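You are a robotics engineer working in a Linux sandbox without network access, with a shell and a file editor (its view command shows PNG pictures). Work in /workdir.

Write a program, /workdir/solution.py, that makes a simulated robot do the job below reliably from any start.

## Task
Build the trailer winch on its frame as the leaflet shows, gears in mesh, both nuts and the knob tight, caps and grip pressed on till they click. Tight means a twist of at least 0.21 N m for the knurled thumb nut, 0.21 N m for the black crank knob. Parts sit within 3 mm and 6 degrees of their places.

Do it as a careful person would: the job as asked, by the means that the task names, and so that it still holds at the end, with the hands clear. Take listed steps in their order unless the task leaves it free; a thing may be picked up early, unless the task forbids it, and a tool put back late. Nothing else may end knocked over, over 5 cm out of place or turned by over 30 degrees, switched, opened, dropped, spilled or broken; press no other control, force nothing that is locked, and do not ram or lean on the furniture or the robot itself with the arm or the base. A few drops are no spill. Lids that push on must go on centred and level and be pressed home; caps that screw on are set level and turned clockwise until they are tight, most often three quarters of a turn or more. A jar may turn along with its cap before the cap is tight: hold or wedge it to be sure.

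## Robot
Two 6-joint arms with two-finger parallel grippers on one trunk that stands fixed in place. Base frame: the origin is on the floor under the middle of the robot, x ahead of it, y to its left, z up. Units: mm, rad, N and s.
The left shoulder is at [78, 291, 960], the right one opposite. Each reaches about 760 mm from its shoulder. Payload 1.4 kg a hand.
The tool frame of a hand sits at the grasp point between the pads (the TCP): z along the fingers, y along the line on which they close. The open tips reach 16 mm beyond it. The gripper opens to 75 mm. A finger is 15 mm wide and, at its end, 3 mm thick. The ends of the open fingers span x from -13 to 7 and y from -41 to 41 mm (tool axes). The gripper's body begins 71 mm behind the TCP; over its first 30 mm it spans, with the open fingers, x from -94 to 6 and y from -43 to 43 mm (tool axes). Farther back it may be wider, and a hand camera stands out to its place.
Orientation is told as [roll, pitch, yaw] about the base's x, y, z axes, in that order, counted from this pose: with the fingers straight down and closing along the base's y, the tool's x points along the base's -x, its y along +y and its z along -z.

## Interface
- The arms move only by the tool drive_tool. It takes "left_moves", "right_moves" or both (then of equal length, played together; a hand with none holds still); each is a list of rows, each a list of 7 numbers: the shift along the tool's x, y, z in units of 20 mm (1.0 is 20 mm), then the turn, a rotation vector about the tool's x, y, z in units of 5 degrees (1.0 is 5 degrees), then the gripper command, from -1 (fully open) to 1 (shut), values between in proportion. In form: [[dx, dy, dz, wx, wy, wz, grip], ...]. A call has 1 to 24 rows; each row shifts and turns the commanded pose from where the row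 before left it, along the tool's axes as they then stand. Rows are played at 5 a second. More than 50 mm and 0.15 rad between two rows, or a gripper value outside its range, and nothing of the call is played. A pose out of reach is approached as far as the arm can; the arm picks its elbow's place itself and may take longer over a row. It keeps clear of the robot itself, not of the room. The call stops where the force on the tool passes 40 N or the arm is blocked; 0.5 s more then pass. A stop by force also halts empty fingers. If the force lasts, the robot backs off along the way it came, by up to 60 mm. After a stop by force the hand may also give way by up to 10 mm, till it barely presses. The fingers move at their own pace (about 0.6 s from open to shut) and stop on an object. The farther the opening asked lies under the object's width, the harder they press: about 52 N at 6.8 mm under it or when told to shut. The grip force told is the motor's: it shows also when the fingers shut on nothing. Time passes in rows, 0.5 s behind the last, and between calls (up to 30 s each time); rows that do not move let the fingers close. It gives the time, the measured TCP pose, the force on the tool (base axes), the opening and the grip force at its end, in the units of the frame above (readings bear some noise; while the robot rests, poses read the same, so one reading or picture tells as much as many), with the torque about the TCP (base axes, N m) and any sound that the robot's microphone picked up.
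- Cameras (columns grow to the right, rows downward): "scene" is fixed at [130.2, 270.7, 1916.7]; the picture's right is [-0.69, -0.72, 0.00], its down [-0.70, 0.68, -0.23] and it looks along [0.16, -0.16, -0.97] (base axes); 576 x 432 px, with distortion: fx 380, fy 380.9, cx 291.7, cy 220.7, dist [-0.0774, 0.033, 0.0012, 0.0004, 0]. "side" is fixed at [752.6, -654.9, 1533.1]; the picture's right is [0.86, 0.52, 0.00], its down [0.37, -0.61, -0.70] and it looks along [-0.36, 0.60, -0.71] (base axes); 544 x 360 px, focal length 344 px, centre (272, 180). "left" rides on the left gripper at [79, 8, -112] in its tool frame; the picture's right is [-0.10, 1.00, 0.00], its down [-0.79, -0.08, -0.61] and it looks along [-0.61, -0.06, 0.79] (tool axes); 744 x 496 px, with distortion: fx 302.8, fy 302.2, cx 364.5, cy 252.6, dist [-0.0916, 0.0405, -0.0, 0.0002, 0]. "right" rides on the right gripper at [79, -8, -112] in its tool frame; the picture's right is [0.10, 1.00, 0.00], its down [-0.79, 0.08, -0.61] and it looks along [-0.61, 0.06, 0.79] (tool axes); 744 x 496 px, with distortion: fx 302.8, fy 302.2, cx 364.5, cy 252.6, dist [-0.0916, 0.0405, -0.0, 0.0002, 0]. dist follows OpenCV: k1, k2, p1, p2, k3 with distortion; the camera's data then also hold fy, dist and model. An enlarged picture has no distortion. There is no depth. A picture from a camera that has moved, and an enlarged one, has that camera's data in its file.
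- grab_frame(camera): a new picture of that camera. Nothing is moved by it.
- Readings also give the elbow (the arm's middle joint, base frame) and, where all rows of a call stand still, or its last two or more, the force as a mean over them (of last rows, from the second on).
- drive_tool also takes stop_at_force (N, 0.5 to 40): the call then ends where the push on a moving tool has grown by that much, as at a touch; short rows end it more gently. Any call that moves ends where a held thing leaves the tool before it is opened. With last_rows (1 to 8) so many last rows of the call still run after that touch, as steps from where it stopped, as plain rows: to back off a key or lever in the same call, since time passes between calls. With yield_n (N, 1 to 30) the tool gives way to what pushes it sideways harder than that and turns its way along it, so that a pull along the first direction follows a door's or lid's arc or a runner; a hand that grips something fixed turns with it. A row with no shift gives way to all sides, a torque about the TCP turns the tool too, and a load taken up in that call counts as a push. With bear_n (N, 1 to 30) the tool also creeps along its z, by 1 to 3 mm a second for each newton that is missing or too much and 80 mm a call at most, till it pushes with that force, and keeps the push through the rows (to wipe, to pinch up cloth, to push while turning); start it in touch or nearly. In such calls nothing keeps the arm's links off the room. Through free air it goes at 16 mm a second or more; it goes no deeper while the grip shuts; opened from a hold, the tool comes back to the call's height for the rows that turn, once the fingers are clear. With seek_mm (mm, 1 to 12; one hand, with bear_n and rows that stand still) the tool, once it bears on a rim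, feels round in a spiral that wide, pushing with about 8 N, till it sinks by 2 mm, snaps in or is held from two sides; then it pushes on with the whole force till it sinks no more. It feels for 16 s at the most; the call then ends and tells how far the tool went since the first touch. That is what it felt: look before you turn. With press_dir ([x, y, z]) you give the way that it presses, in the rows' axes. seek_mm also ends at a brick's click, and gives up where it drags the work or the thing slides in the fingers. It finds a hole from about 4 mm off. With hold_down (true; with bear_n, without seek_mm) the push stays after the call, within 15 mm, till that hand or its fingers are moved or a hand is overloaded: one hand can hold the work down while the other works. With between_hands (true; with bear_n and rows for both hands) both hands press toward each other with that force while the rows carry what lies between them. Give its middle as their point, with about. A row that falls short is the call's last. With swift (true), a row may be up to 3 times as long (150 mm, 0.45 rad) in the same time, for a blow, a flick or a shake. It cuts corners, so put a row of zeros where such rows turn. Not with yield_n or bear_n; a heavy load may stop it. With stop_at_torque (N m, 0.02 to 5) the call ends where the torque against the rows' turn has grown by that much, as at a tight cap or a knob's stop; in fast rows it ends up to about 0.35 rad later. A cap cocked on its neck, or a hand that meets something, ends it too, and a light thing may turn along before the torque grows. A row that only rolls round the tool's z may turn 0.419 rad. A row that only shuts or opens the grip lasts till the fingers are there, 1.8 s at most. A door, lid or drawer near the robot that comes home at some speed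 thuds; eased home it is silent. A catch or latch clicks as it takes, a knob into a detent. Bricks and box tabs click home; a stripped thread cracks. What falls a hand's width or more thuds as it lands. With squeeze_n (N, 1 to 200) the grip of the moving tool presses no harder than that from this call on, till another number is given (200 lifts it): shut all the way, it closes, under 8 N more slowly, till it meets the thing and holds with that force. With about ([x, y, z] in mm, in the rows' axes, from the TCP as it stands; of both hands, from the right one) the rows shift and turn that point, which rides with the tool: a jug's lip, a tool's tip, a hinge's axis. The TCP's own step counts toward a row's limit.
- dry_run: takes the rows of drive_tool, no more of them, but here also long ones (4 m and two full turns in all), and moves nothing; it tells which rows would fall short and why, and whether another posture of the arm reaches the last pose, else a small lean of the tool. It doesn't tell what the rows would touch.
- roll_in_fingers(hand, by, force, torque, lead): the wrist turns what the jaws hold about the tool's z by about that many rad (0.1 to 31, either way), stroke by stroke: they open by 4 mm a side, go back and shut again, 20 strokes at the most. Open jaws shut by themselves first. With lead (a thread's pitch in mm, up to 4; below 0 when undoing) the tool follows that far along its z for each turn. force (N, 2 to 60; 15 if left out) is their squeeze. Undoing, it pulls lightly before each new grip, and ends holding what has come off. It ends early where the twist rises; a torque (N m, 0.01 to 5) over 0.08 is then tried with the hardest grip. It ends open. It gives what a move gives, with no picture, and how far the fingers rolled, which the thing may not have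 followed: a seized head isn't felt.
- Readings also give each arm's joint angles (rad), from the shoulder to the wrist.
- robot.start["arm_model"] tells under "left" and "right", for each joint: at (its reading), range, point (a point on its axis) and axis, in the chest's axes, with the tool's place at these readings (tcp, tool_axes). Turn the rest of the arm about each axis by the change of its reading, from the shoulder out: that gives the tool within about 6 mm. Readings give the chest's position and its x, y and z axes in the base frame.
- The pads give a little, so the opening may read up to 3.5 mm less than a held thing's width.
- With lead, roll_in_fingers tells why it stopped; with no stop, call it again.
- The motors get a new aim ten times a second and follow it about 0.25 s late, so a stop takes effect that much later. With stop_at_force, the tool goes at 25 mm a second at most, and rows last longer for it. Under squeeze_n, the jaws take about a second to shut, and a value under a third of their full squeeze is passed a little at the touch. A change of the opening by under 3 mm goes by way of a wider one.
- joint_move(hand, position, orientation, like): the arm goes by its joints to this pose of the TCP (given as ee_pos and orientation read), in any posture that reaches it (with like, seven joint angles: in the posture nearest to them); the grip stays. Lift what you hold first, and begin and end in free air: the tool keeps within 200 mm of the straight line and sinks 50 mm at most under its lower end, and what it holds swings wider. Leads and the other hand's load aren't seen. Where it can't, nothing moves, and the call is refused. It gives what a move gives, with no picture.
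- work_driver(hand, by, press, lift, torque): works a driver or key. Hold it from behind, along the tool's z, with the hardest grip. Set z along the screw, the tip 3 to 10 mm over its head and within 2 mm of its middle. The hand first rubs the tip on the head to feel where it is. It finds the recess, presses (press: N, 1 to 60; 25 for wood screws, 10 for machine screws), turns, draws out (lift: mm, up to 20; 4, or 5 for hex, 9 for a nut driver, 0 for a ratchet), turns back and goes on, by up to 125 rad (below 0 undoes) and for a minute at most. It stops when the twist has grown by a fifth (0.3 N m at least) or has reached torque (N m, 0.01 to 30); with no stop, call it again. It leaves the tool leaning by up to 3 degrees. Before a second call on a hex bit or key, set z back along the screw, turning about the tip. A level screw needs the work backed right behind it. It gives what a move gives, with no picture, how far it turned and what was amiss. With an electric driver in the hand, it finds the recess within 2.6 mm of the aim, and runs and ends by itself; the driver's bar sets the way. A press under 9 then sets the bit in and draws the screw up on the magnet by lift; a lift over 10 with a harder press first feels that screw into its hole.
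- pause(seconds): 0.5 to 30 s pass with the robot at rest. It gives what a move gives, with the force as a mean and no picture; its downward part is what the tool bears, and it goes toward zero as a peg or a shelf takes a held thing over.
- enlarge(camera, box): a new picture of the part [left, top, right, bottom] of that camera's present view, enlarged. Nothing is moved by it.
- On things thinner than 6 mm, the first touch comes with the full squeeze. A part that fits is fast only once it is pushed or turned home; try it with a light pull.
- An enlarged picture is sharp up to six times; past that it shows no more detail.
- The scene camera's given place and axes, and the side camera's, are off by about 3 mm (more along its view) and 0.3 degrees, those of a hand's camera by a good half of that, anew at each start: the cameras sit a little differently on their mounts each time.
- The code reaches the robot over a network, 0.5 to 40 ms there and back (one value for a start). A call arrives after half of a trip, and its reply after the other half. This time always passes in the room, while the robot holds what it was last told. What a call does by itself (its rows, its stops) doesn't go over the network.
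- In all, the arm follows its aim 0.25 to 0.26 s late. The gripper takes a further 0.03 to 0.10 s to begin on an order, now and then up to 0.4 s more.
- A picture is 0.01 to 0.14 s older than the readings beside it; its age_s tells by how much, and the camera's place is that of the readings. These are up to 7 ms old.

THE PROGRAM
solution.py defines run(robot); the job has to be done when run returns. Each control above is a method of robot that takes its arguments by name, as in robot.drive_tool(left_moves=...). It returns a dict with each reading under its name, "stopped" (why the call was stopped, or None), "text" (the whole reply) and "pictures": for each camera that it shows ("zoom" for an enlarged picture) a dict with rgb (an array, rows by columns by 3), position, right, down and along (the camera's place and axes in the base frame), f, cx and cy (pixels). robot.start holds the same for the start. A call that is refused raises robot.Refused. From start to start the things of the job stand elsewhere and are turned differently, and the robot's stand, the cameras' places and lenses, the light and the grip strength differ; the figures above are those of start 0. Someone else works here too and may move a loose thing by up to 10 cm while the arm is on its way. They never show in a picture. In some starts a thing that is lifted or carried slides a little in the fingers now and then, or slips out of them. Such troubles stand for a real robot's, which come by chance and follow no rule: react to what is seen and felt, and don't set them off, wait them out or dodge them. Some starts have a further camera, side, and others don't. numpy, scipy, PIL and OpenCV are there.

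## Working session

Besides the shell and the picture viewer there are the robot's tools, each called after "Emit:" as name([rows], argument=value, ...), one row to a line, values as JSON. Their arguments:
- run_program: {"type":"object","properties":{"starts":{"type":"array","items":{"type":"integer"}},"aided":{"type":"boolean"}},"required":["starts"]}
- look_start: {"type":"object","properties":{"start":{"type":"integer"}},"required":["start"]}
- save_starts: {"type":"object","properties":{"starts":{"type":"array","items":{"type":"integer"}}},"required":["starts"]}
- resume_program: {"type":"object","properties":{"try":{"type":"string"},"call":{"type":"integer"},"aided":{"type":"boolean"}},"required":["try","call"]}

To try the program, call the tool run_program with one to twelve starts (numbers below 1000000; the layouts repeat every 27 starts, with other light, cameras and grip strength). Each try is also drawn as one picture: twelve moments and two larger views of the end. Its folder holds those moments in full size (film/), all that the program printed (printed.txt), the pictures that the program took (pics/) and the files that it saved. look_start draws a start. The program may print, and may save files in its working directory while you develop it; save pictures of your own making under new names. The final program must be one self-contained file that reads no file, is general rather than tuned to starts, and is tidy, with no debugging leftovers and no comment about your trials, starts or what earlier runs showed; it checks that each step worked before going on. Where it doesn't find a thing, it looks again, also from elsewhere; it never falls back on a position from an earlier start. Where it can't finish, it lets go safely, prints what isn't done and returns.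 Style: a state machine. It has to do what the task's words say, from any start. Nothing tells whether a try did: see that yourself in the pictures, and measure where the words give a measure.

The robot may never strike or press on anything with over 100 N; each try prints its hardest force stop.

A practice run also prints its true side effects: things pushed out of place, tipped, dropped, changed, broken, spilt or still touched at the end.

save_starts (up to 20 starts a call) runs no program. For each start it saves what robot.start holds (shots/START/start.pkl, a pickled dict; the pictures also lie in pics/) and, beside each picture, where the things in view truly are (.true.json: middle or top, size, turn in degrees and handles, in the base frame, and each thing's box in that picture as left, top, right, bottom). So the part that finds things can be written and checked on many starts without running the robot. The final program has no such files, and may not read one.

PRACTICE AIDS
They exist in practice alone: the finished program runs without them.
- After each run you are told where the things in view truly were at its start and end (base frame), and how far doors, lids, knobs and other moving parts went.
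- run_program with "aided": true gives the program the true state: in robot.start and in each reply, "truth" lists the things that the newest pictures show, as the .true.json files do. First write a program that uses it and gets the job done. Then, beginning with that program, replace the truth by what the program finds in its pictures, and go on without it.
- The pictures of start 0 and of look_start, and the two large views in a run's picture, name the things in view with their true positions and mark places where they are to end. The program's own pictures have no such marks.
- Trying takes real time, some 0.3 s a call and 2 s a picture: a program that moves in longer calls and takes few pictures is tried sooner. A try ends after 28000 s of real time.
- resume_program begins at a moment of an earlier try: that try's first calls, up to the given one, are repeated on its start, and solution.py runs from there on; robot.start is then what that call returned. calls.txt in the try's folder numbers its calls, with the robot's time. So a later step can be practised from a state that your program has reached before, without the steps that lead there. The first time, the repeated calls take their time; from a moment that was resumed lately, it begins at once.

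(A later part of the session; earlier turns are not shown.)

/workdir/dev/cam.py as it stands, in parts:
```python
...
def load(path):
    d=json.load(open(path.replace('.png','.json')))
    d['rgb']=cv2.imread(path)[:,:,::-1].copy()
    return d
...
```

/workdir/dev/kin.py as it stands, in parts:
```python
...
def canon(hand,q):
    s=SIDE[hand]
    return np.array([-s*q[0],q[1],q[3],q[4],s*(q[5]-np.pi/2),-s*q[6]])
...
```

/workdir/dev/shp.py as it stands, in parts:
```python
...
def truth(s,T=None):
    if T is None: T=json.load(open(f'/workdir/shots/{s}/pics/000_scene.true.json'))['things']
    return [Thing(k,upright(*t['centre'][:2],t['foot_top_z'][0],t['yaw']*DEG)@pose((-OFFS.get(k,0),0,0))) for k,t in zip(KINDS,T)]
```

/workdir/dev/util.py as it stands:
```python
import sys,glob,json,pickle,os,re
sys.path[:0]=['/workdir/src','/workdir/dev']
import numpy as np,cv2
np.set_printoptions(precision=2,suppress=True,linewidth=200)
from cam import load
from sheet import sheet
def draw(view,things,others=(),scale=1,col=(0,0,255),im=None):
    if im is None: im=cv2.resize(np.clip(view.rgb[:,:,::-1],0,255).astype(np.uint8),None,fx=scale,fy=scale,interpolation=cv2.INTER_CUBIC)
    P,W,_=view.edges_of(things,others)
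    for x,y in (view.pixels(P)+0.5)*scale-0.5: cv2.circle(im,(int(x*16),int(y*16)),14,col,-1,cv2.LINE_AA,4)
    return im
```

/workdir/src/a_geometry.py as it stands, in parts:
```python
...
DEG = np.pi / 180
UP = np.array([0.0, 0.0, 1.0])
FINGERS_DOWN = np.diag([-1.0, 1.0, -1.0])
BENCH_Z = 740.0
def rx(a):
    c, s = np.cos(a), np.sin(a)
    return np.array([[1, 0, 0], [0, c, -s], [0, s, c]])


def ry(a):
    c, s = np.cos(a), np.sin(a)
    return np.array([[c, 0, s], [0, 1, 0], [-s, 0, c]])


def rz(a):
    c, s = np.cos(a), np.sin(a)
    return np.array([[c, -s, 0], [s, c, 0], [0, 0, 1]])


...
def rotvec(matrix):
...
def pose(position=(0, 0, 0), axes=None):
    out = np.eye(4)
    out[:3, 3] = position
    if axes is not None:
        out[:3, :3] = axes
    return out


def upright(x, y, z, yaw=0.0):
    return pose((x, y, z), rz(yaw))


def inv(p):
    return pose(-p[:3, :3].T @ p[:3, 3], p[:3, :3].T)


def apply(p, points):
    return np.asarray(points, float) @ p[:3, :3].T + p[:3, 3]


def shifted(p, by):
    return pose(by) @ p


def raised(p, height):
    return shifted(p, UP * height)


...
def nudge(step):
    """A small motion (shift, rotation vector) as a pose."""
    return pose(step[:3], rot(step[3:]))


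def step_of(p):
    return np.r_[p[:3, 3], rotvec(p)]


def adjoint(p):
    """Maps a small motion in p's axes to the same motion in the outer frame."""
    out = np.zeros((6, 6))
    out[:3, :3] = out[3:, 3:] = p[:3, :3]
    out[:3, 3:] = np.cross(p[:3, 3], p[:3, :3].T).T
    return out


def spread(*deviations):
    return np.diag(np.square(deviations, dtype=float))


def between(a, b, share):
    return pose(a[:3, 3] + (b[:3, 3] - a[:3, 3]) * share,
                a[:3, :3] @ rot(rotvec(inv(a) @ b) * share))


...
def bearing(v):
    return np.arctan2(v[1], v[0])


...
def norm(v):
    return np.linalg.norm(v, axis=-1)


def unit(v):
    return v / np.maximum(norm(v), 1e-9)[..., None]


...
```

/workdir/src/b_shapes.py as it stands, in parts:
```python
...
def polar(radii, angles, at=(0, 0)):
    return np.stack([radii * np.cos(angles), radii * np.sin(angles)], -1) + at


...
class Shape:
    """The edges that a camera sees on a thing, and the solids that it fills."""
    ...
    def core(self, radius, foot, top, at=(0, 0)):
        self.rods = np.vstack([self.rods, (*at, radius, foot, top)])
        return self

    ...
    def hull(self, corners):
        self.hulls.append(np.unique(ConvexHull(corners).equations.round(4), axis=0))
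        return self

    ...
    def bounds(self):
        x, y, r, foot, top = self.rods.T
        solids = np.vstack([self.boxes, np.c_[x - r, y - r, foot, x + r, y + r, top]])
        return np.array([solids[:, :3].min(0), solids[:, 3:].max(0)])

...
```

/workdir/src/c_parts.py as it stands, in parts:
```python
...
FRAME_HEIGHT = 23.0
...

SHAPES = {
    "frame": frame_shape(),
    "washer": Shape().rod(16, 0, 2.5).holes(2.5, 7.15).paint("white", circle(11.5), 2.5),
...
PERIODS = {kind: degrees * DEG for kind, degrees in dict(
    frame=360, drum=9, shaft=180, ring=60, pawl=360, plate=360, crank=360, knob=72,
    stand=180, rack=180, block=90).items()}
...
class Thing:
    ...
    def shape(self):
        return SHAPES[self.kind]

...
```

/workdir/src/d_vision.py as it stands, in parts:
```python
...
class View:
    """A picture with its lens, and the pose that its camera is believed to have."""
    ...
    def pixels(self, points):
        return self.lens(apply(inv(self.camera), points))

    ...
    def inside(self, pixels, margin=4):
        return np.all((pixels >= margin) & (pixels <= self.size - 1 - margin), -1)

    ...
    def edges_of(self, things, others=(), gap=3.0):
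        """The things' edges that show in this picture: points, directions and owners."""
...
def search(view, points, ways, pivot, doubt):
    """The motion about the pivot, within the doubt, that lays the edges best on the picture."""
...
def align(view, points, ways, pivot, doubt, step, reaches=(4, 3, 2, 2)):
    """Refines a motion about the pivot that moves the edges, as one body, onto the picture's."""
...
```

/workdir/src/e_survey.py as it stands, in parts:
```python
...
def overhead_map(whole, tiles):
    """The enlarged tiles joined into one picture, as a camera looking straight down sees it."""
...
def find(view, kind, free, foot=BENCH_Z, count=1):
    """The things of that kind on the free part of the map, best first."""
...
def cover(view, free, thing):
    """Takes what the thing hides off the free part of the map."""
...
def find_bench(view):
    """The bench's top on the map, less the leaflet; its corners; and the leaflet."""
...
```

```bash
cd /workdir && cat > src/f_tracker.py <<'E'
from e_survey import *


# ----------------------------------------------------------------- tracker

class Tracker:
    """One Kalman filter over the arms' errors, the cameras' mounts and the things' poses.

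    Each of these has a pose, a carrier that it rides on, slopes() and correct(step).
    """

    def __init__(self):
        self.slots = {}
        self.doubt = np.zeros((0, 0))

    def enter(self, node, doubt):
        """Starts on something new, or afresh on something known."""
        if node not in self.slots:
            self.slots[node] = np.arange(len(doubt)) + len(self.doubt)
            self.doubt = block_diag(self.doubt, doubt)
        self.fade(self.slots[node], 0.0, doubt)

    def fade(self, slot, kept, doubt):
        self.doubt[slot] *= kept
        self.doubt[:, slot] *= kept
        self.doubt[np.ix_(slot, slot)] += doubt

    def loosen(self, node, doubt):
        self.fade(self.slots[node], 1.0, doubt)

    def slopes(self, node, seen_from, pivot):
        """How the node moves against the other one with each unknown, in the pivot's axes."""
        out = np.zeros((6, len(self.doubt)))
        for link, sign in ((node, 1), (seen_from, -1)):
            while link is not None:
                out[:, self.slots[link]] += sign * link.slopes()
                link = link.carrier
        return adjoint(inv(pivot)) @ out

    def expect(self, slopes):
        return slopes @ self.doubt @ slopes.T

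    def accept(self, slopes, step, before, after):
        """Takes in that a quantity is off by that step, its doubt falling from before to after."""
        gain = np.linalg.solve(before, slopes @ self.doubt).T
        self.doubt = self.doubt - gain @ (before - after) @ gain.T
        self.doubt = (self.doubt + self.doubt.T) / 2
        change = gain @ step
        for node, slot in self.slots.items():
            node.correct(change[slot])

    def measure(self, slopes, surprise, noise):
        before = self.expect(slopes) + noise / 2
        gain = before @ np.linalg.inv(before + noise / 2)
        self.accept(slopes, gain @ surprise, before, before - gain @ before)

    def hand_over(self, thing, carrier):
        """From now on the thing rides on that carrier."""
        change = np.eye(len(self.doubt))
        change[self.slots[thing]] = self.slopes(thing, carrier, thing.pose)
        self.doubt = change @ self.doubt @ change.T
        thing.local = thing.pose if carrier is None else inv(carrier.pose) @ thing.pose
        thing.carrier = carrier
E
cat > src/g_arm.py <<'E'
from f_tracker import *

# -------------------------------------------------------------------- arms
# The six joints: swing, shoulder, elbow, wrist pitch, wrist yaw, roll.

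SIDES = {"left": 1, "right": -1}
LINKS = np.array([264.0, 252.24, 74.0])
ELBOW_KINK = 0.24017
WRIST_TO_TCP = np.array([44.0, 0.0, 166.3])
JOINT_AXES = np.array([(0, 0, 1), (0, 1, 0), (0, 1, 0), (0, 1, 0), (-1, 0, 0), (0, 0, 1)], float)
JOINT_LOW = np.array([-2.0, -0.9, 0.3, -1.536, -1.536, -2.059])
JOINT_HIGH = np.array([2.0, 2.059, 2.7, 1.536, 1.536, 2.059])
# Each link's mass in kg, and where it lies from the link's joint.
MASSES = ((1.2, (0, 0, 132)), (1.0, (0, 0, 126)), (0.45, (0, 0, 37)), (0.4, (0, 0, 20)),
          (0.6, (0, 0, 80)))
STIFFNESS = np.array([80, 80, 80, 10, 10, 10]) * 1e3    # N mm to a rad
FULL_OPENING = 75.0
# An arm's errors: joint offsets, bending under weight, shift and lean of its foot, link lengths,
# and what is left at the tool in the present posture.
OFFSETS, BENDING, FOOT, LENGTHS, REST = np.split(np.arange(24), [6, 10, 15, 18])
REST_DOUBT = spread(0.4, 0.4, 0.4, 0.002, 0.002, 0.002)
ARM_DOUBT = block_diag(spread(0.6, 0.8, 1.0, 3.5, 2.8, 3.0) * DEG ** 2,
                       spread(0.3, 2, 3, 6) * 1e-6, spread(20, 12, 7, 0.014, 0.014),
                       spread(1, 1, 1), REST_DOUBT)


def chain(q, links=LINKS):
    """The poses of the six joints and of the tool, from the arm's foot."""
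    frames = [pose(axes=rz(q[0]))]
    for shift, axes in (((20, 0, 0), ry(q[1])), ((0, 0, links[0]), ry(q[2] - ELBOW_KINK)),
                        ((0, 0, links[1]), ry(q[3] + ELBOW_KINK)), ((0, 0, links[2]), rx(-q[4])),
                        (0, rz(q[5])), (WRIST_TO_TCP, None)):
        frames.append(frames[-1] @ pose(shift, axes))
    return np.array(frames)


def joints_for(tool, links=LINKS):
    """The joint angles for a tool pose from the foot; the elbow is overbent if out of reach."""
    wrist = apply(tool, -WRIST_TO_TCP)
    swing = bearing(wrist)
    axes = rz(-swing) @ tool[:3, :3]
    pitch, yaw = np.arctan2(axes[0, 2], axes[2, 2]) % (2 * np.pi), np.arcsin(axes[1, 2].clip(-1, 1))
    roll = bearing((rx(yaw) @ ry(-pitch) @ axes)[:, 0])
    out = np.hypot(*wrist[:2]) - 20 - links[2] * np.sin(pitch)
    up = wrist[2] - links[2] * np.cos(pitch)
    cosine = (out ** 2 + up ** 2 - links[0] ** 2 - links[1] ** 2) / (2 * links[0] * links[1])
    bend = np.arccos(np.clip(cosine, -1, 1))
    shoulder = np.arctan2(out, up) - np.arctan2(np.sin(bend), links[0] / links[1] + np.cos(bend))
    elbow = bend + ELBOW_KINK
    return np.array([swing, shoulder, elbow, pitch - shoulder - elbow, yaw, roll])


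def jacobian(frames, point):
    axes = np.einsum("nij,nj->ni", frames[:6, :3, :3], JOINT_AXES)
    return np.hstack([np.cross(axes, point - frames[:6, :3, 3]), axes]).T


def weight_torques(frames):
    """What the arm's own weight puts on each joint, in N m."""
    axes = np.einsum("nij,nj->ni", frames[:6, :3, :3], JOINT_AXES)
    torques = np.zeros(6)
    for link, (mass, centre) in enumerate(MASSES, 1):
        lever = apply(frames[link], centre) - frames[:6, :3, 3]
        moment = lever[:, 0] * axes[:, 1] - lever[:, 1] * axes[:, 0]
        torques[:link + 1] += 9.81e-3 * mass * moment[:link + 1]
    return torques


def leeway(q):
    """How far the joints are from their limits."""
    return min((q - JOINT_LOW).min(), (JOINT_HIGH - q).min())


def tool_axes(heading, tilt):
    """Fingers that close level and lean from straight down toward the heading."""
    return rz(heading) @ ry(-tilt) @ FINGERS_DOWN


class Stopped(Exception):
    """The arm has run into something."""


class Arm:
    def __init__(self, robot, hand, tracker):
        self.robot, self.hand, self.tracker = robot, hand, tracker
        self.side = SIDES[hand]
        self.foot = pose((60, 300 * self.side, 960))
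        self.carrier = self.held = None
        self.errors = np.zeros(len(ARM_DOUBT))
        self.errors[[1, *BENDING]] = -0.01, 0.0011, 0.0, 0.008, 0.01
        self.friction = np.array([5.0, 15.0, 14.0, 12.0, 10.0, 8.0]) * 1e-3    # as dead bands
        self.sag = np.zeros(6)
        self.opening, self.squeeze = FULL_OPENING, 200
        self.q = None
        self.read(robot.start)
        self.command = self.reading
        self.eye = Thing("camera", np.eye(4), self)
        tracker.enter(self, ARM_DOUBT)
        tracker.enter(self.eye, spread(1.7, 1.7, 1.7, 0.003, 0.003, 0.003))
        tracker.measure(tracker.slopes(self, None, pose(self.at))[:3],
                        self.reading[:3, 3] - self.at, spread(10, 10, 8))

    # -- where it is

    def read(self, reply):
        self.reply = reply
        roll, pitch, yaw = reply[f"{self.hand}_orientation"]
        self.reading = pose(reply[f"{self.hand}_ee_pos"],
                            rz(yaw) @ ry(pitch) @ rx(roll) @ FINGERS_DOWN)
        self.width = reply[f"{self.hand}_grip_width"]
        q = joints_for(inv(self.foot) @ self.reading)
        if self.q is not None:
            kept = np.exp(-norm(q - self.q) / 0.5)
            self.errors[REST] *= kept
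            self.tracker.fade(self.tracker.slots[self][REST], kept, (1 - kept ** 2) * REST_DOUBT)
        self.q, self._slopes = q, None
        self.correct(0)

    def correct(self, step):
        self.errors = self.errors + step
        self.pose = self.frames(self.q)[-1]
        self.at = self.pose[:3, 3]

    def slopes(self):
        if self._slopes is None:
            probes = np.sqrt(ARM_DOUBT) * 1e-3
            self._slopes = np.stack([
                step_of(self.frames(self.q, self.errors + d)[-1] @ inv(self.pose)) / d.max()
                for d in probes], 1)
        return self._slopes

    def true_foot(self, errors):
        return self.foot @ nudge(np.r_[errors[FOOT], 0])

    @staticmethod
    def joint_errors(q, errors):
        return errors[OFFSETS] + np.r_[0, errors[BENDING], 0] * weight_torques(chain(q))

    def frames(self, q, errors=None):
        """Where the joints and the tool truly are when the joints read so."""
        errors = self.errors if errors is None else errors
        frames = self.true_foot(errors) @ chain(q + self.joint_errors(q, errors),
                                                LINKS + errors[LENGTHS])
        frames[-1] = frames[-1] @ nudge(errors[REST])
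        return frames

    def solve(self, tool):
        """What the joints read with the tool truly there; None if it is out of reach."""
        q = joints_for(inv(self.true_foot(self.errors)) @ tool @ inv(nudge(self.errors[REST])),
                       LINKS + self.errors[LENGTHS])
        if q[2] <= ELBOW_KINK or leeway(q) < -0.15:
            return None
        q = q - self.joint_errors(q - self.errors[OFFSETS], self.errors)
        return q if leeway(q) > 0.01 else None

    def solve_near(self, tool):
        """The joints for that pose, drawn in toward the foot as far as is needed to reach it."""
        inward = unit((self.foot[:3, 3] - tool[:3, 3]) * (1, 1, 0))
        for distance in np.arange(0, 20) ** 2:
            q = self.solve(shifted(tool, inward * distance))
            if q is not None:
                return q
        return None

    @property
    def aim(self):
        """The joint angles at which the present command would let it rest."""
        return joints_for(inv(self.foot) @ self.command) + self.sag

    # -- how it moves

    def play(self, path, **options):
        """Commands these joint angles, one to a row, or more rows where the step is long."""
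        poses, grip, heard = [self.command], 1 - 2 * self.opening / FULL_OPENING, ""
        for q in path:
            start, goal = poses[-1], self.foot @ chain(np.clip(q - self.sag, JOINT_LOW, JOINT_HIGH))[-1]
            step = step_of(inv(start) @ goal)
            count = int(max(norm(step[:3]) / 48, norm(step[3:]) / 0.145)) + 1
            poses += [between(start, goal, (k + 1) / count) for k in range(count)]
        rows = [[*step_of(inv(a) @ b) / np.repeat([20, 5 * DEG], 3), grip]
                for a, b in itertools.pairwise(poses)]
        for first in range(0, len(rows), 24):
            moves = np.array(rows[first:first + 24]).tolist()
            self.read(self.robot.drive_tool(**{f"{self.hand}_moves": moves},
                                            squeeze_n=self.squeeze, **options))
            self.command = poses[first + len(moves)]
            heard += self.reply["text"]
            if self.reply["stopped"]:
                self.command = self.reading
                raise Stopped(self.reply["stopped"])
        return heard

    def follow(self, path, lead=0.9):
        """Goes through these joint angles, each moving joint led by its dead band."""
        path = np.array(path)
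        change = np.diff(path, axis=0, prepend=[self.q])
        led = path + lead * self.friction * np.clip(change / 5e-4, -1, 1)
        return self.play([*led, led[-1], path[-1]])

    def slide(self, goal, stride=12.0):
        """Takes the tool straight to that pose."""
        step = step_of(inv(self.pose) @ goal)
        count = int(max(norm(step[:3]) / stride, norm(step[3:]) / 0.1)) + 1
        path = [self.solve_near(between(self.pose, goal, (k + 1) / count)) for k in range(count)]
        return self.follow([q for q in path if q is not None] or [self.q])

    def shake_down(self, q, size=1.4, rows=6):
        """A dying shiver, after which friction leaves the joints nearly where they are told."""
        swing = self.friction * (1, 1, -1, -1, -1, 1)
        self.play([q + swing * (-1) ** k * amount
                   for k, amount in enumerate(np.linspace(size, 0.6, rows))] + [q])
        self.sag += 0.8 * np.clip(self.q - q, -0.03, 0.03)

    def step_joints(self, change):
        """Turns some joints by small angles while friction holds the others."""
        goal, moving = self.q + change, np.abs(change) > 5e-4
        self.follow([goal], 1.0)
        short = (goal - self.q) * np.sign(change)
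        self.friction[moving] += 0.7 * np.clip(short[moving], -0.003, 0.003)
        self.friction = np.clip(self.friction, 0.003, 0.025)

    def shortfall(self, goal, point):
        """The turns of shoulder and wrist that bring a point on the tool to its place in the goal."""
        here = apply(self.pose, point)
        miss = np.r_[apply(goal, point) - here, rotvec(goal @ inv(self.pose))[2]]
        joints, change = [1, 3, 4, 5], np.zeros(6)
        slopes = jacobian(self.frames(self.q), here)[np.ix_([0, 1, 2, 5], joints)]
        weights = np.array([1, 1, 1, 100.0])
        slopes = np.vstack([slopes * weights[:, None], 10 * np.eye(4)])
        change[joints] = np.linalg.lstsq(slopes, np.r_[miss * weights, np.zeros(4)])[0]
        return change

    def settle(self, goal, point=(0, 0, 0), above=0.0, within=0.3):
        """Comes to rest where the shoulder alone, sinking by `above`, would reach the goal."""
        q = self.solve_near(goal)
        lift = np.zeros(6)
        lift[1] = above / jacobian(self.frames(q), apply(goal, point))[2, 1]
        for _ in range(3):
            if np.all(np.abs(q + lift - self.q) < (0.005, 0.0025, 0.006, 0.012, 0.012, 0.02)):
                break
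            self.shake_down(q + lift)
            note("  shake", np.round((self.q - q - lift) * 1e3, 1))
        for _ in range(4):
            change = self.shortfall(goal, point) * (0, 0, 0, 1, 1, 1)
            note("  step", np.round(change[3:] * 1e3, 1), np.round(self.friction[3:] * 1e3, 1))
            change[np.abs(change) * (0, 0, 0, 240, 170, 100) < within] = 0
            if not change.any():
                break
            self.step_joints(change)

    def grip(self, opening, squeeze=200):
        self.opening, self.squeeze = np.clip(opening, 0, FULL_OPENING), squeeze
        self.play([self.aim])
E
cat > dev/hook.py <<'E'
"""Development harness: call log, notes with sim time, overlays."""
import sys,os,pickle,time,json,glob,importlib
sys.path[:0]=['/workdir/src','/workdir/dev']
import numpy as np,cv2
np.set_printoptions(precision=2,suppress=True,linewidth=200)
class Log:
    def __init__(s,robot): s.r=robot; s.log=[]; s.start=robot.start; s.Refused=robot.Refused; s.time=robot.start['time_s']; s.truth=robot.start.get('truth'); s.count=0
    def __getattr__(s,n):
        if n.startswith('__'): raise AttributeError(n)
        def f(**k):
            r=getattr(s.r,n)(**k); s.count+=1; s.log.append((n,k,{a:b for a,b in r.items() if a!='pictures'})); s.time=r.get('time_s',s.time)
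            if r.get('truth'): s.truth=r['truth']
            odd=[l for l in r['text'].split('\n') if n not in('enlarge','grab_frame') and l and not l.startswith(('left_','right_','time_s','chest','left joints allow','right joints allow'))]
            if odd: note('  REPLY',*odd)
            return r
        return f
    def save(s): pickle.dump(s.log,open('log.pkl','wb'))
R=None; F=None
def note(*a):
    global F
    if F is None: F=open('notes.txt','w')
    print(f'[{R.count} {R.time:.0f}]' if R else '',*a,file=F,flush=True)
import a_geometry; a_geometry.note=note
def attach(robot):
    global R; R=Log(robot); return R
E
python3 - <<'E'
import sys; sys.path[:0]=['/workdir/src','/workdir/dev']
from g_arm import *
import kin,pickle,time
st=pickle.load(open('shots/0/start.pkl','rb'))
class R: start=st
T=Tracker(); A=Arm(R,'left',T)
print(A.q,kin.canon('left',st['left_joint angles']),A.at,A.solve(A.pose)-A.q, np.sqrt(np.diag(T.doubt)).round(3))
t=time.time()
for i in range(100): A.solve(A.pose)
print((time.time()-t)*10,'ms'); t=time.time()
for i in range(100): A.frames(A.q)
print((time.time()-t)*10,'ms')
E
```

```text
[-0.4921566   0.18774829  1.52081508  1.42151004 -0.01312681 -0.4891982 ] [-0.492       0.188       1.52        1.422      -0.01379633 -0.489     ] [ 299.59532242  145.62368169 1005.0084015 ] [ 1.11022302e-16 -5.14559406e-05  1.34500401e-07  8.22733593e-05
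  3.91992840e-07  5.55111512e-17] [1.0000e-02 1.3000e-02 1.6000e-02 4.9000e-02 4.4000e-02 5.2000e-02
 0.0000e+00 2.0000e-03 3.0000e-03 6.0000e-03 1.2917e+01 9.2380e+00
 5.8960e+00 1.4000e-02 1.4000e-02 9.9700e-01 9.9900e-01 9.9700e-01
 4.0000e-01 4.0000e-01 4.0000e-01 2.0000e-03 2.0000e-03 2.0000e-03
 1.7000e+00 1.7000e+00 1.7000e+00 3.0000e-03 3.0000e-03 3.0000e-03]
0.14502525329589844 ms
0.1344442367553711 ms
```

```bash
cd /workdir && python3 - <<'E'
s=open('src/c_parts.py').read()
s=s.replace('''SHAPES = {
''','''# A finger's cross-sections in tool axes: z, least x and thickness.
FINGER = np.array([(16, -5, 3.2), (4, -16, 4.8), (-11, -29, 7.5), (-25, -42, 13), (-39, -60, 22),
                   (-52, -96, 30), (-66, -96, 33)], float)


def finger_shape(side):
    s = Shape()
    for wire in (((-41.7, 1.57, -24.8), (-16.2, -0.13, 3.2)), ((-3.4, 0, 15.95), (4.6, 0, 15.95)),
                 ((6.6, 0.3, 14.85), (6.6, 2.4, 14.85)), ((6.1, 4.78, 4.2), (6.1, 7.44, -10.8)),
                 ((6.1, 8.1, -12.8), (6.1, 13.1, -24.8))):
        s.wire(*np.multiply(wire, (1, side, 1)))
    for sections in (FINGER[:3], FINGER[2:5], FINGER[4:]):
        s.hull([(x, side * y, z) for z, back, thick in sections for x in (back, 7) for y in (0, thick)])
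    return s


def palm_shape():
    s = Shape().box((-96, -47, -91), (8, 47, -67)).core(32, -200, -91, (-44, 0))
    return s.box((68, -25, -142), (104, 25, -104)).box((0, -16, -130), (70, 16, -100))


SHAPES = {
    "finger": finger_shape(1),
    "thumb": finger_shape(-1),
    "palm": palm_shape(),
''')
open('src/c_parts.py','w').write(s)
s=open('src/g_arm.py').read()
s=s.replace('''    def slopes(self):
        if self._slopes''','''    def gripper(self, tool=None, width=None):
        tool = self.pose if tool is None else tool
        half = (self.width if width is None else width) / 2
        return [Thing("finger", tool @ pose((0, half, 0))), Thing("thumb", tool @ pose((0, -half, 0))),
                Thing("palm", tool)]

    def slopes(self):
        if self._slopes''')
s=s.replace('''        self.eye = Thing("camera", np.eye(4), self)
''','''        self.eye = Thing("camera", np.eye(4), self)
        self.lens = View(robot.start["pictures"][hand])
        self.mount = inv(self.reading) @ self.lens.camera
''')
open('src/g_arm.py','w').write(s)
E
cat > src/h_scene.py <<'E'
from g_arm import *

# ------------------------------------------------------------------- scene

FOOT_HEIGHTS = {"frame": FRAME_HEIGHT, "plate": 14.0, "washer": 19.0, "shaft": 4.0}
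PAIRS = ("washer", "nut", "tube")
ENOUGH = 0.2    # the support from which a thing counts as seen


def standing_doubt(kind, shift):
    """The doubt about a thing that stands upright within about that shift of its place."""
    turn = shift / np.ptp(SHAPES[kind].bounds[:, 0]) if kind in PERIODS else 1e-3
    return spread(shift, shift, 0.15, 0.001, 0.001, turn)


def sight_floor(view, points):
    """A pivot on the line of sight to these points, and the errors that one picture leaves there."""
    centre = points.mean(0)
    sight = centre - view.camera[:3, 3]
    across = unit(np.cross(view.camera[:3, 1], sight))
    pivot = pose(centre, np.c_[across, np.cross(unit(sight), across), unit(sight)])
    size = np.sqrt(np.mean(norm(points - centre) ** 2))
    error = np.hypot(0.12, 0.25 * norm(sight) / view.focal[0])
    return pivot, spread(1, 1, 0.7 * norm(sight) / size, 1.5 / size, 1.5 / size, 1 / size) * error ** 2


class Scene:
    """What is known of the bench and the arms, and the looking that keeps it true."""

    def __init__(self, robot):
        self.robot = robot
        self.tracker = Tracker()
        self.arms = [Arm(robot, hand, self.tracker) for hand in SIDES]
        self.things = []
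        self.leaflet = self.corners = None

    def all(self, *kinds):
        return [thing for thing in self.things if thing.kind in kinds]

    def one(self, kind):
        return self.all(kind)[0]

    def other(self, arm):
        return self.arms[arm is self.arms[0]]

    def add(self, thing, doubt):
        self.things.append(thing)
        self.tracker.enter(thing, doubt)

    def screens(self):
        """All that may hide something from a camera."""
        return self.things + [piece for arm in self.arms for piece in arm.gripper()]

    # -- the camera overhead

    def overhead(self):
        whole = View(self.robot.grab_frame(camera="scene")["pictures"]["scene"])
        ground = np.mgrid[200:841:20, -560:801:20, 740:801:60].reshape(3, -1).T
        at = whole.pixels(ground)
        at, size = at[whole.inside(at, 0)], whole.size // 4
        low, tiles = np.floor(at.min(0)), []
        for cell in np.unique((at - low) // (size - 4), axis=0):
            corner = np.clip(low + cell * (size - 4) - 2, 0, whole.size - size)
            tiles.append(self.enlarge("scene", np.r_[corner, corner + size]))
        return overhead_map(whole, tiles)

    def enlarge(self, camera, box):
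        reply = self.robot.enlarge(camera=camera, box=[int(edge) for edge in box])
        return View(reply["pictures"]["zoom"])

    def survey(self):
        """Finds what has not been found yet; tells which kinds are still missing."""
        view = self.overhead()
        free, self.corners, self.leaflet = find_bench(view)
        missing = []
        for thing in self.things:
            cover(view, free, thing)
        for kind in MARKS:
            wanted = 1 + (kind in PAIRS) - len(self.all(kind))
            foot = BENCH_Z + FOOT_HEIGHTS.get(kind, 0)
            found = find(view, kind, free, foot, wanted) if wanted else []
            for thing in found:
                self.add(thing, standing_doubt(kind, 1.3))
                cover(view, free, thing)
            missing += [kind] * (wanted - len(found))
        if not missing:
            self.add_holders()
        return missing

    def add_holders(self):
        """Adds what follows from the things found: the holders, and the shaft in its block."""
        a, b = (washer.at for washer in self.all("washer"))
        stand = upright(*(a + b)[:2] / 2, BENCH_Z, bearing(a - b))
        self.add(Thing("stand", stand), standing_doubt("stand", 1.5))
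        rack = raised(self.one("plate").pose, -FOOT_HEIGHTS["plate"])
        self.add(Thing("rack", rack), standing_doubt("rack", 2.0))
        shaft = Thing("shaft", pose(UP * FOOT_HEIGHTS["shaft"]), self.one("block"))
        self.add(shaft, spread(0.4, 0.4, 0.3, 0.01, 0.01, 0.01))

    # -- the cameras on the hands

    def picture(self, arm, points=None):
        """A hand's picture, enlarged round these points; and its camera's pose on the eye."""
        view, lens = None, arm.lens
        if points is not None:
            at = lens.lens(apply(inv(arm.eye.pose @ arm.mount), points)).clip(0, lens.size)
            half = lens.size * np.clip(((np.ptp(at, axis=0) + 16) / lens.size).max(), 1 / 6, 1) / 2
            middle = np.clip((at.min(0) + at.max(0)) / 2, half, lens.size - half)
            if half[0] < 0.35 * lens.size[0]:
                view = self.enlarge(arm.hand, np.r_[middle - half, middle + half])
        view = view or View(self.robot.grab_frame(camera=arm.hand)["pictures"][arm.hand])
        view.eye, view.mount = arm.eye, inv(arm.reading) @ view.camera
        view.screens = [t for t in self.screens() if t.kind != "palm" or norm(t.at - arm.at) > 1]
        return self.aimed(view)

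    @staticmethod
    def aimed(view):
        view.camera = view.eye.pose @ view.mount
        return view

    def match(self, view, things, extra=None):
        """Fits the things, as one body, to the picture. Gives the support and what to accept."""
        points, ways, _ = self.aimed(view).edges_of(things, view.screens)
        if len(points) < 12:
            return 0.0, None
        pivot, floor = sight_floor(view, points)
        slopes = np.mean([self.tracker.slopes(thing, view.eye, pivot) for thing in things], 0)
        doubt = self.tracker.expect(slopes) + floor * len(things)
        if extra is not None:
            carry = adjoint(inv(pivot) @ things[0].pose)
            doubt = doubt + carry @ extra @ carry.T
        fit = align(view, points, ways, pivot, doubt, search(view, points, ways, pivot, doubt))
        oddness = fit.step @ np.linalg.solve(doubt, fit.step)
        note("   fit", [t.kind for t in things][:2], len(points), "sup %.2f odd %.1f" % (fit.support, oddness),
             fit.step * (1, 1, 1, 57.3, 57.3, 57.3), "wide" if extra is not None else "")
        return fit.support - 0.002 * oddness, (slopes, fit.step, doubt, fit.spread)

    def sight(self, view, thing, extra=None):
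        """Updates on the thing if it shows; `extra` is how far it may have moved unnoticed."""
        support, finding = self.match(view, [thing])
        if extra is not None:
            wider, other = self.match(view, [thing], extra)
            if wider > max(ENOUGH, 1.12 * support + 0.02):
                self.tracker.loosen(thing, extra)
                self.tracker.accept(*other)
                self.tracker.loosen(thing, extra / 16)
                support, finding = self.match(view, [thing])
        if support > ENOUGH:
            self.tracker.accept(*finding)
        return support

    def look_at(self, arm, thing, extra=None):
        corners = list(itertools.product(*thing.shape.bounds.T))
        view = self.picture(arm, apply(thing.pose, corners))
        support = self.sight(view, thing, extra)
        show(self.aimed(view), [thing])  # DEV
        return support > ENOUGH

    def look_around(self, arm, together=False):
        """Takes the arm's bearings from all that stands in its wide view."""
        view = self.picture(arm)
        standing = [t for t in self.things if t.carrier is None and t.kind not in ("rack", "shaft")]
        if together:
            support, finding = self.match(view, standing)
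            if support > 0.5 * ENOUGH:
                self.tracker.accept(*finding)
        owner = self.aimed(view).edges_of(standing, view.screens)[2]
        counts = np.bincount(owner, minlength=len(standing))
        supports = {standing[i]: self.sight(view, standing[i]) for i in np.argsort(-counts) if counts[i] > 30}
        show(self.aimed(view), standing)  # DEV
        return supports

    def look_at_fingers(self, arm):
        """Learns how the camera sits on its hand."""
        fingers = arm.gripper()[:2]
        edges = [(apply(f.pose, f.shape.rims[:, 0]), f.shape.rims[:, 1] @ f.pose[:3, :3].T) for f in fingers]
        points, ways = (np.vstack(part) for part in zip(*edges))
        view = self.picture(arm, points)
        pivot, floor = sight_floor(view, points)
        slopes = self.tracker.slopes(arm, arm.eye, pivot)
        doubt = self.tracker.expect(slopes) + floor
        fit = align(view, points, ways, pivot, doubt, search(view, points, ways, pivot, doubt))
        note("fingers", arm.hand, fit.support, fit.step)
        if fit.support > ENOUGH:
            self.tracker.accept(slopes, fit.step, doubt, fit.spread)
E
cat >> src/a_geometry.py <<'E'


def show(*what):  # DEV
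    pass  # DEV
E
cat >> dev/hook.py <<'E'
def show(view,things,tag=''):
    from util import draw
    os.makedirs('ov',exist_ok=True)
    cv2.imwrite(f'ov/{R.count if R else 0:04d}_{things[0].kind.replace(" ","")}{tag}.jpg',draw(view,things,getattr(view,'screens',())),[1,90])
a_geometry.show=show
E
cat > src/i_routes.py <<'E'
from h_scene import *


# ------------------------------------------------------ clearance and routes

def skin(shape, stride):
    """Points all over a shape's solids."""
    def ticks(low, high):
        return np.linspace(low, high, int((high - low) / stride) + 2)

    points = []
    for box in shape.boxes:
        grid = np.array(list(itertools.product(*map(ticks, box[:3], box[3:]))))
        points.append(grid[np.any((grid == box[:3]) | (grid == box[3:]), 1)])
    for x, y, radius, foot, top in shape.rods:
        rim = polar(radius, ticks(0, 2 * np.pi * radius) / radius, (x, y))
        points.append([(*p, z) for p in rim for z in ticks(foot, top)])
    return np.vstack(points)


def finger_skin():
    points = []
    for z in (16, 12, 8, 3, -3, -10, -17, -25, -33, -42, -52, -66):
        back, thick = (np.interp(-z, -FINGER[:, 0], FINGER[:, k]) for k in (1, 2))
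        for x in np.linspace(back, 7, int((7 - back) / 7) + 3):
            points += [(x, y, z) for y in np.linspace(0, thick, 2 + int(thick / 8) * (x in (back, 7)))]
    return np.array(points)


FINGER_SKIN = finger_skin()
PALM_SKIN = skin(SHAPES["palm"], 11)
PARKED = np.array([1.5, 0.05, 1.68, 1.4, 0, 0])


@functools.cache
def part_skin(kind):
    return skin(SHAPES[kind], 8)


def gripper_skin(width):
    finger = FINGER_SKIN + (0, width / 2, 0)
    return np.vstack([finger, finger * (1, -1, 1), PALM_SKIN])


def clearance(points, things, horizon=40.0):
    """The least distance between the points and the things, if it is under the horizon."""
    least = horizon
    for thing in things:
        local = apply(inv(thing.pose), points)
        low, high = thing.shape.bounds
        reach = max(least, 0)
        near = local[np.all((local > low - reach) & (local < high + reach), 1)]
        if len(near):
            least = min(least, thing.shape.distance(near).min())
    return least


def balls(frames):
    """Balls, as centre and radius, that hold the forearm, the wrist and the gripper."""
    forearm = np.c_[np.linspace(frames[2, :3, 3], frames[3, :3, 3], 6), np.full(6, 45)]
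    hand = np.array([(-44, 0, -166, 55), (-60, 0, -85, 62), (-20, 0, -75, 58), (86, 0, -123, 32),
                     (40, 0, -115, 30), (-15, 0, -25, 45), (0, 0, 0, 32)], float)
    return np.vstack([forearm, np.c_[apply(frames[-1], hand[:, :3]), hand[:, 3]]])


def gap_between(a, b):
    return (cdist(a[:, :3], b[:, :3]) - a[:, 3:] - b[:, 3]).min()


def other_arm_balls(scene, arm):
    other = scene.other(arm)
    out = balls(other.frames(other.q))
    if other.held:
        load = apply(other.held.pose, part_skin(other.held.kind))[::5]
        out = np.vstack([out, np.c_[load, np.zeros(len(load))]])
    return out


def column(arm, tool, height):
    """The joints along the way straight up from a pose."""
    count = int(height / 25) + 1
    path = [arm.solve_near(raised(tool, height * k / count)) for k in range(1, count + 1)]
    return [q for q in path if q is not None] if height else []


def sweep(a, b):
    """Joint angles from one posture to another, in rows that start and end gently."""
    frames = [chain(q)[-1] for q in np.linspace(a, b, 5)]
    steps = np.array([step_of(inv(p) @ q) for p, q in itertools.pairwise(frames)])
    count = int(4 * max(norm(steps[:, :3]).max() / 38, norm(steps[:, 3:]).max() / 0.13)) + 1
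    shares = (np.arange(count + 1) + 0.5).clip(max=count) / count
    return list(a + (b - a) * shares[:, None])


def plan_route(scene, arm, goal):
    """A way up, across and down to these joint angles, and how near it comes to the other arm."""
    cloud = gripper_skin(max(arm.width, arm.opening))[::3]
    if arm.held:
        cloud = np.vstack([cloud, apply(arm.held.local, part_skin(arm.held.kind))])
    things = [t for t in [*scene.things, scene.leaflet] if t and t is not arm.held]
    start, end = arm.pose, arm.frames(goal)[-1]

    def room(q):
        points = apply(arm.frames(q)[-1], cloud)
        return min(clearance(points, things), points[:, 2].min() - BENCH_Z)

    choices = []
    for level in (0, *range(810, 1100, 35)):
        up = [arm.q, *column(arm, start, max(level - start[2, 3], 0))]
        down = [goal, *column(arm, end, max(level - end[2, 3], 0))]
        across = sweep(up[-1], down[-1])
        checked = np.linspace(up[-1], down[-1], 2 * len(across))
        wanted = min(22.0, 4 + norm(start[:3, 3] - end[:3, 3]) / 4 + 100 * norm(goal - arm.q))
        choices.append((min(map(room, checked)), up[1:] + across + down[-2::-1]))
        if choices[-1][0] >= wanted:
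            break
    path = max(choices, key=lambda choice: choice[0])[1]
    others = other_arm_balls(scene, arm)
    note("  route", arm.hand, np.round([c[0] for c in choices]), len(path))
    return path, min(gap_between(balls(arm.frames(q)), others) for q in path)


def travel(scene, arm, goal):
    """Takes the arm to these joint angles; the other one makes way if it has to."""
    path, gap = plan_route(scene, arm, goal)
    other = scene.other(arm)
    if gap < min(15, gap_between(balls(arm.frames(arm.q)), other_arm_balls(scene, arm)) - 5):
        other.follow(plan_route(scene, other, parked(other))[0])
    arm.follow(path)


def parked(arm):
    return PARKED * (arm.side, 1, 1, 1, 1, 1)
E
cat > solution.py <<'E'
import sys; sys.path.insert(0,'/workdir/dev')
import hook,os,pickle,json
from i_routes import *
from shp import truth
def run(robot):
    robot=hook.attach(robot); s=int(os.getcwd().split('start')[-1])
    try:
        sc=Scene(robot)
        for a in sc.arms: a.opening=40; travel(sc,a,parked(a))
        note('missing',sc.survey())
        fr=sc.one('frame')
        for a in sc.arms:
            to=fr.at-a.foot[:3,3]; b=bearing(to)
            for k,(db,dh,t,z,r) in enumerate(((0,0,20,980,-90),(0.5,-0.7,25,930,-60),(0.3,0.7,15,930,-60))):
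                rr=np.clip(norm(to[:2])+r,300,480); bb=b+db*a.side
                q=a.solve_near(pose((*polar(rr,bb,a.foot[:2,3]),z),tool_axes(bb+dh*a.side,t*DEG)))
                travel(sc,a,q)
                if k==0: sc.look_at_fingers(a)
                sc.look_around(a,True)
                note(a.hand,'off',a.errors[:6]/DEG,a.errors[10:13],'sd',np.sqrt(np.diag(sc.tracker.expect(sc.tracker.slopes(a,fr,a.pose))))*[1,1,1,57,57,57])
            travel(sc,a,parked(a))
        G=truth(s); E=np.array([min((t.at-g.at for t in sc.things if t.kind==g.kind),key=norm) for g in G]); note('err',(E-np.median(E,0)).T)
        for a in sc.arms: a.robot=None
        sc.robot=None; pickle.dump((sc,robot.count),open('state0.pkl','wb'))
    finally: robot.save()
E
```

```text
(no output)
```

Emit:
run_program(starts=[0,1,2,5])

```text
start 0: the program ran to its end; ended at 68 s after 34 calls; force stops 0; side effects: none; picture: runs/012_start0/film.png
truly, at the start (base frame, mm): nylon thrust washer middle [337.0, 473.0, 760.0], turned -88.0 degrees; nylon thrust washer middle [338.0, 417.0, 760.0], turned -88.0 degrees; geared strap drum middle [599.0, 124.0, 765.0], turned -6.0 degrees; drum cheek middle [596.0, 285.0, 746.0], turned -173.0 degrees; pinion shaft middle [559.0, -45.0, 809.0], turned -128.0 degrees; ratchet ring middle [322.0, 553.0, 745.0], turned -22.0 degrees; red pawl middle [623.0, -127.0, 745.0], turned 139.0 degrees; spacer tube middle [362.0, 1.0, 775.0], turned -31.0 degrees; spacer tube middle [401.0, -257.0, 775.0], turned 161.0 degrees; upper side plate middle [442.0, 514.0, 756.0], turned -78.0 degrees; bronze bush middle [365.0, 255.0, 746.0], turned 122.0 degrees; winch crank middle [493.0, -198.0, 765.0], turned -69.0 degrees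; knurled thumb nut middle [433.0, -45.0, 747.0], turned -30.0 degrees; knurled thumb nut middle [636.0, 4.0, 747.0], turned 112.0 degrees; black crank knob middle [553.0, -373.0, 748.0], turned 40.0 degrees; yellow pawl cap middle [442.0, -303.0, 746.0], turned -103.0 degrees
truly, at the end (base frame, mm): nylon thrust washer middle [337.0, 473.0, 760.0], turned -88.0 degrees; nylon thrust washer middle [338.0, 417.0, 760.0], turned -88.0 degrees; geared strap drum middle [599.0, 124.0, 765.0], turned -6.0 degrees; drum cheek middle [596.0, 285.0, 746.0], turned -173.0 degrees; pinion shaft middle [559.0, -45.0, 809.0], turned -128.0 degrees; ratchet ring middle [322.0, 553.0, 745.0], turned -22.0 degrees; red pawl middle [623.0, -127.0, 745.0], turned 139.0 degrees; spacer tube middle [362.0, 1.0, 775.0], turned -31.0 degrees; spacer tube middle [401.0, -257.0, 775.0], turned 161.0 degrees; upper side plate middle [442.0, 514.0, 756.0], turned -78.0 degrees; bronze bush middle [365.0, 255.0, 746.0], turned 122.0 degrees; winch crank middle [493.0, -198.0, 765.0], turned -69.0 degrees; knurled thumb nut middle [433.0, -45.0, 747.0], turned -30.0 degrees; knurled thumb nut middle [636.0, 4.0, 747.0], turned 112.0 degrees; black crank knob middle [553.0, -373.0, 748.0], turned 40.0 degrees; yellow pawl cap middle [442.0, -303.0, 746.0], turned -103.0 degrees

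start 1: the program ran to its end; ended at 66 s after 37 calls; force stops 0; side effects: none; picture: runs/012_start1/film.png
truly, at the start (base frame, mm): nylon thrust washer middle [352.0, 271.0, 760.0], turned -95.0 degrees; nylon thrust washer middle [347.0, 215.0, 760.0], turned -95.0 degrees; geared strap drum middle [343.0, 65.0, 765.0], turned -62.0 degrees; drum cheek middle [681.0, 391.0, 746.0], turned 65.0 degrees; pinion shaft middle [511.0, -220.0, 809.0], turned -80.0 degrees; ratchet ring middle [375.0, 466.0, 745.0], turned 110.0 degrees; red pawl middle [585.0, -145.0, 745.0], turned 159.0 degrees; spacer tube middle [328.0, -44.0, 775.0], turned -157.0 degrees; spacer tube middle [558.0, -380.0, 775.0], turned -124.0 degrees; upper side plate middle [453.0, 294.0, 756.0], turned -80.0 degrees; bronze bush middle [358.0, 385.0, 746.0], turned -43.0 degrees; winch crank middle [381.0, -380.0, 765.0], turned 151.0 degrees; knurled thumb nut middle [446.0, -255.0, 747.0], turned 63.0 degrees; knurled thumb nut middle [616.0, -388.0, 747.0], turned -17.0 degrees; black crank knob middle [626.0, -233.0, 748.0], turned 72.0 degrees; yellow pawl cap middle [385.0, -451.0, 746.0], turned -26.0 degrees
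truly, at the end (base frame, mm): nylon thrust washer middle [352.0, 271.0, 760.0], turned -95.0 degrees; nylon thrust washer middle [347.0, 215.0, 760.0], turned -95.0 degrees; geared strap drum middle [343.0, 65.0, 765.0], turned -62.0 degrees; drum cheek middle [681.0, 391.0, 746.0], turned 65.0 degrees; pinion shaft middle [511.0, -220.0, 809.0], turned -80.0 degrees; ratchet ring middle [375.0, 466.0, 745.0], turned 110.0 degrees; red pawl middle [585.0, -145.0, 745.0], turned 159.0 degrees; spacer tube middle [328.0, -44.0, 775.0], turned -157.0 degrees; spacer tube middle [558.0, -380.0, 775.0], turned -124.0 degrees; upper side plate middle [453.0, 294.0, 756.0], turned -80.0 degrees; bronze bush middle [358.0, 385.0, 746.0], turned -43.0 degrees; winch crank middle [381.0, -380.0, 765.0], turned 151.0 degrees; knurled thumb nut middle [446.0, -255.0, 747.0], turned 63.0 degrees; knurled thumb nut middle [616.0, -388.0, 747.0], turned -17.0 degrees; black crank knob middle [626.0, -233.0, 748.0], turned 72.0 degrees; yellow pawl cap middle [385.0, -451.0, 746.0], turned -26.0 degrees

start 2: the program ran to its end; ended at 66 s after 32 calls; force stops 0; side effects: none; picture: runs/012_start2/film.png
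truly, at the start (base frame, mm): nylon thrust washer middle [319.0, 336.0, 760.0], turned -114.0 degrees; nylon thrust washer middle [297.0, 285.0, 760.0], turned -114.0 degrees; geared strap drum middle [299.0, 80.0, 765.0], turned -43.0 degrees; drum cheek middle [602.0, 244.0, 746.0], turned 99.0 degrees; pinion shaft middle [488.0, -184.0, 809.0], turned -80.0 degrees; ratchet ring middle [269.0, 429.0, 745.0], turned 118.0 degrees; red pawl middle [576.0, -211.0, 745.0], turned -48.0 degrees; spacer tube middle [429.0, -391.0, 775.0], turned -121.0 degrees; spacer tube middle [615.0, -331.0, 775.0], turned 117.0 degrees; upper side plate middle [417.0, 343.0, 756.0], turned -103.0 degrees; bronze bush middle [361.0, 545.0, 746.0], turned 120.0 degrees; winch crank middle [376.0, -228.0, 765.0], turned -68.0 degrees; knurled thumb nut middle [529.0, -78.0, 747.0], turned -178.0 degrees; knurled thumb nut middle [441.0, -340.0, 747.0], turned -167.0 degrees; black crank knob middle [546.0, -370.0, 748.0], turned 76.0 degrees; yellow pawl cap middle [573.0, -481.0, 746.0], turned -137.0 degrees
truly, at the end (base frame, mm): nylon thrust washer middle [319.0, 336.0, 760.0], turned -114.0 degrees; nylon thrust washer middle [297.0, 285.0, 760.0], turned -114.0 degrees; geared strap drum middle [299.0, 80.0, 765.0], turned -43.0 degrees; drum cheek middle [602.0, 244.0, 746.0], turned 99.0 degrees; pinion shaft middle [488.0, -184.0, 809.0], turned -80.0 degrees; ratchet ring middle [269.0, 429.0, 745.0], turned 118.0 degrees; red pawl middle [576.0, -211.0, 745.0], turned -48.0 degrees; spacer tube middle [429.0, -391.0, 775.0], turned -121.0 degrees; spacer tube middle [615.0, -331.0, 775.0], turned 117.0 degrees; upper side plate middle [417.0, 343.0, 756.0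], turned -103.0 degrees; bronze bush middle [361.0, 545.0, 746.0], turned 120.0 degrees; winch crank middle [376.0, -228.0, 765.0], turned -68.0 degrees; knurled thumb nut middle [529.0, -78.0, 747.0], turned -178.0 degrees; knurled thumb nut middle [441.0, -340.0, 747.0], turned -167.0 degrees; black crank knob middle [546.0, -370.0, 748.0], turned 76.0 degrees; yellow pawl cap middle [573.0, -481.0, 746.0], turned -137.0 degrees

start 5: the program ran to its end; ended at 65 s after 34 calls; force stops 0; side effects: none; picture: runs/012_start5/film.png
truly, at the start (base frame, mm): nylon thrust washer middle [346.0, 351.0, 760.0], turned -116.0 degrees; nylon thrust washer middle [322.0, 300.0, 760.0], turned -116.0 degrees; geared strap drum middle [583.0, 273.0, 765.0], turned 116.0 degrees; drum cheek middle [553.0, 554.0, 746.0], turned -3.0 degrees; pinion shaft middle [523.0, -36.0, 809.0], turned -98.0 degrees; ratchet ring middle [497.0, 673.0, 745.0], turned 131.0 degrees; red pawl middle [516.0, -172.0, 745.0], turned -81.0 degrees; spacer tube middle [604.0, 162.0, 775.0], turned 114.0 degrees; spacer tube middle [722.0, -247.0, 775.0], turned 19.0 degrees; upper side plate middle [438.0, 469.0, 756.0], turned -98.0 degrees; bronze bush middle [526.0, 425.0, 746.0], turned -4.0 degrees; winch crank middle [411.0, -102.0, 765.0], turned -36.0 degrees; knurled thumb nut middle [361.0, 199.0, 747.0], turned -54.0 degrees; knurled thumb nut middle [401.0, -219.0, 747.0], turned -163.0 degrees; black crank knob middle [604.0, -258.0, 748.0], turned 91.0 degrees; yellow pawl cap middle [643.0, -136.0, 746.0], turned 85.0 degrees
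truly, at the end (base frame, mm): nylon thrust washer middle [346.0, 351.0, 760.0], turned -116.0 degrees; nylon thrust washer middle [322.0, 300.0, 760.0], turned -116.0 degrees; geared strap drum middle [583.0, 273.0, 765.0], turned 116.0 degrees; drum cheek middle [553.0, 554.0, 746.0], turned -3.0 degrees; pinion shaft middle [523.0, -36.0, 809.0], turned -98.0 degrees; ratchet ring middle [497.0, 673.0, 745.0], turned 131.0 degrees; red pawl middle [516.0, -172.0, 745.0], turned -81.0 degrees; spacer tube middle [604.0, 162.0, 775.0], turned 114.0 degrees; spacer tube middle [722.0, -247.0, 775.0], turned 19.0 degrees; upper side plate middle [438.0, 469.0, 756.0], turned -98.0 degrees; bronze bush middle [526.0, 425.0, 746.0], turned -4.0 degrees; winch crank middle [411.0, -102.0, 765.0], turned -36.0 degrees; knurled thumb nut middle [361.0, 199.0, 747.0], turned -54.0 degrees; knurled thumb nut middle [401.0, -219.0, 747.0], turned -163.0 degrees; black crank knob middle [604.0, -258.0, 748.0], turned 91.0 degrees; yellow pawl cap middle [643.0, -136.0, 746.0], turned 85.0 degrees
```

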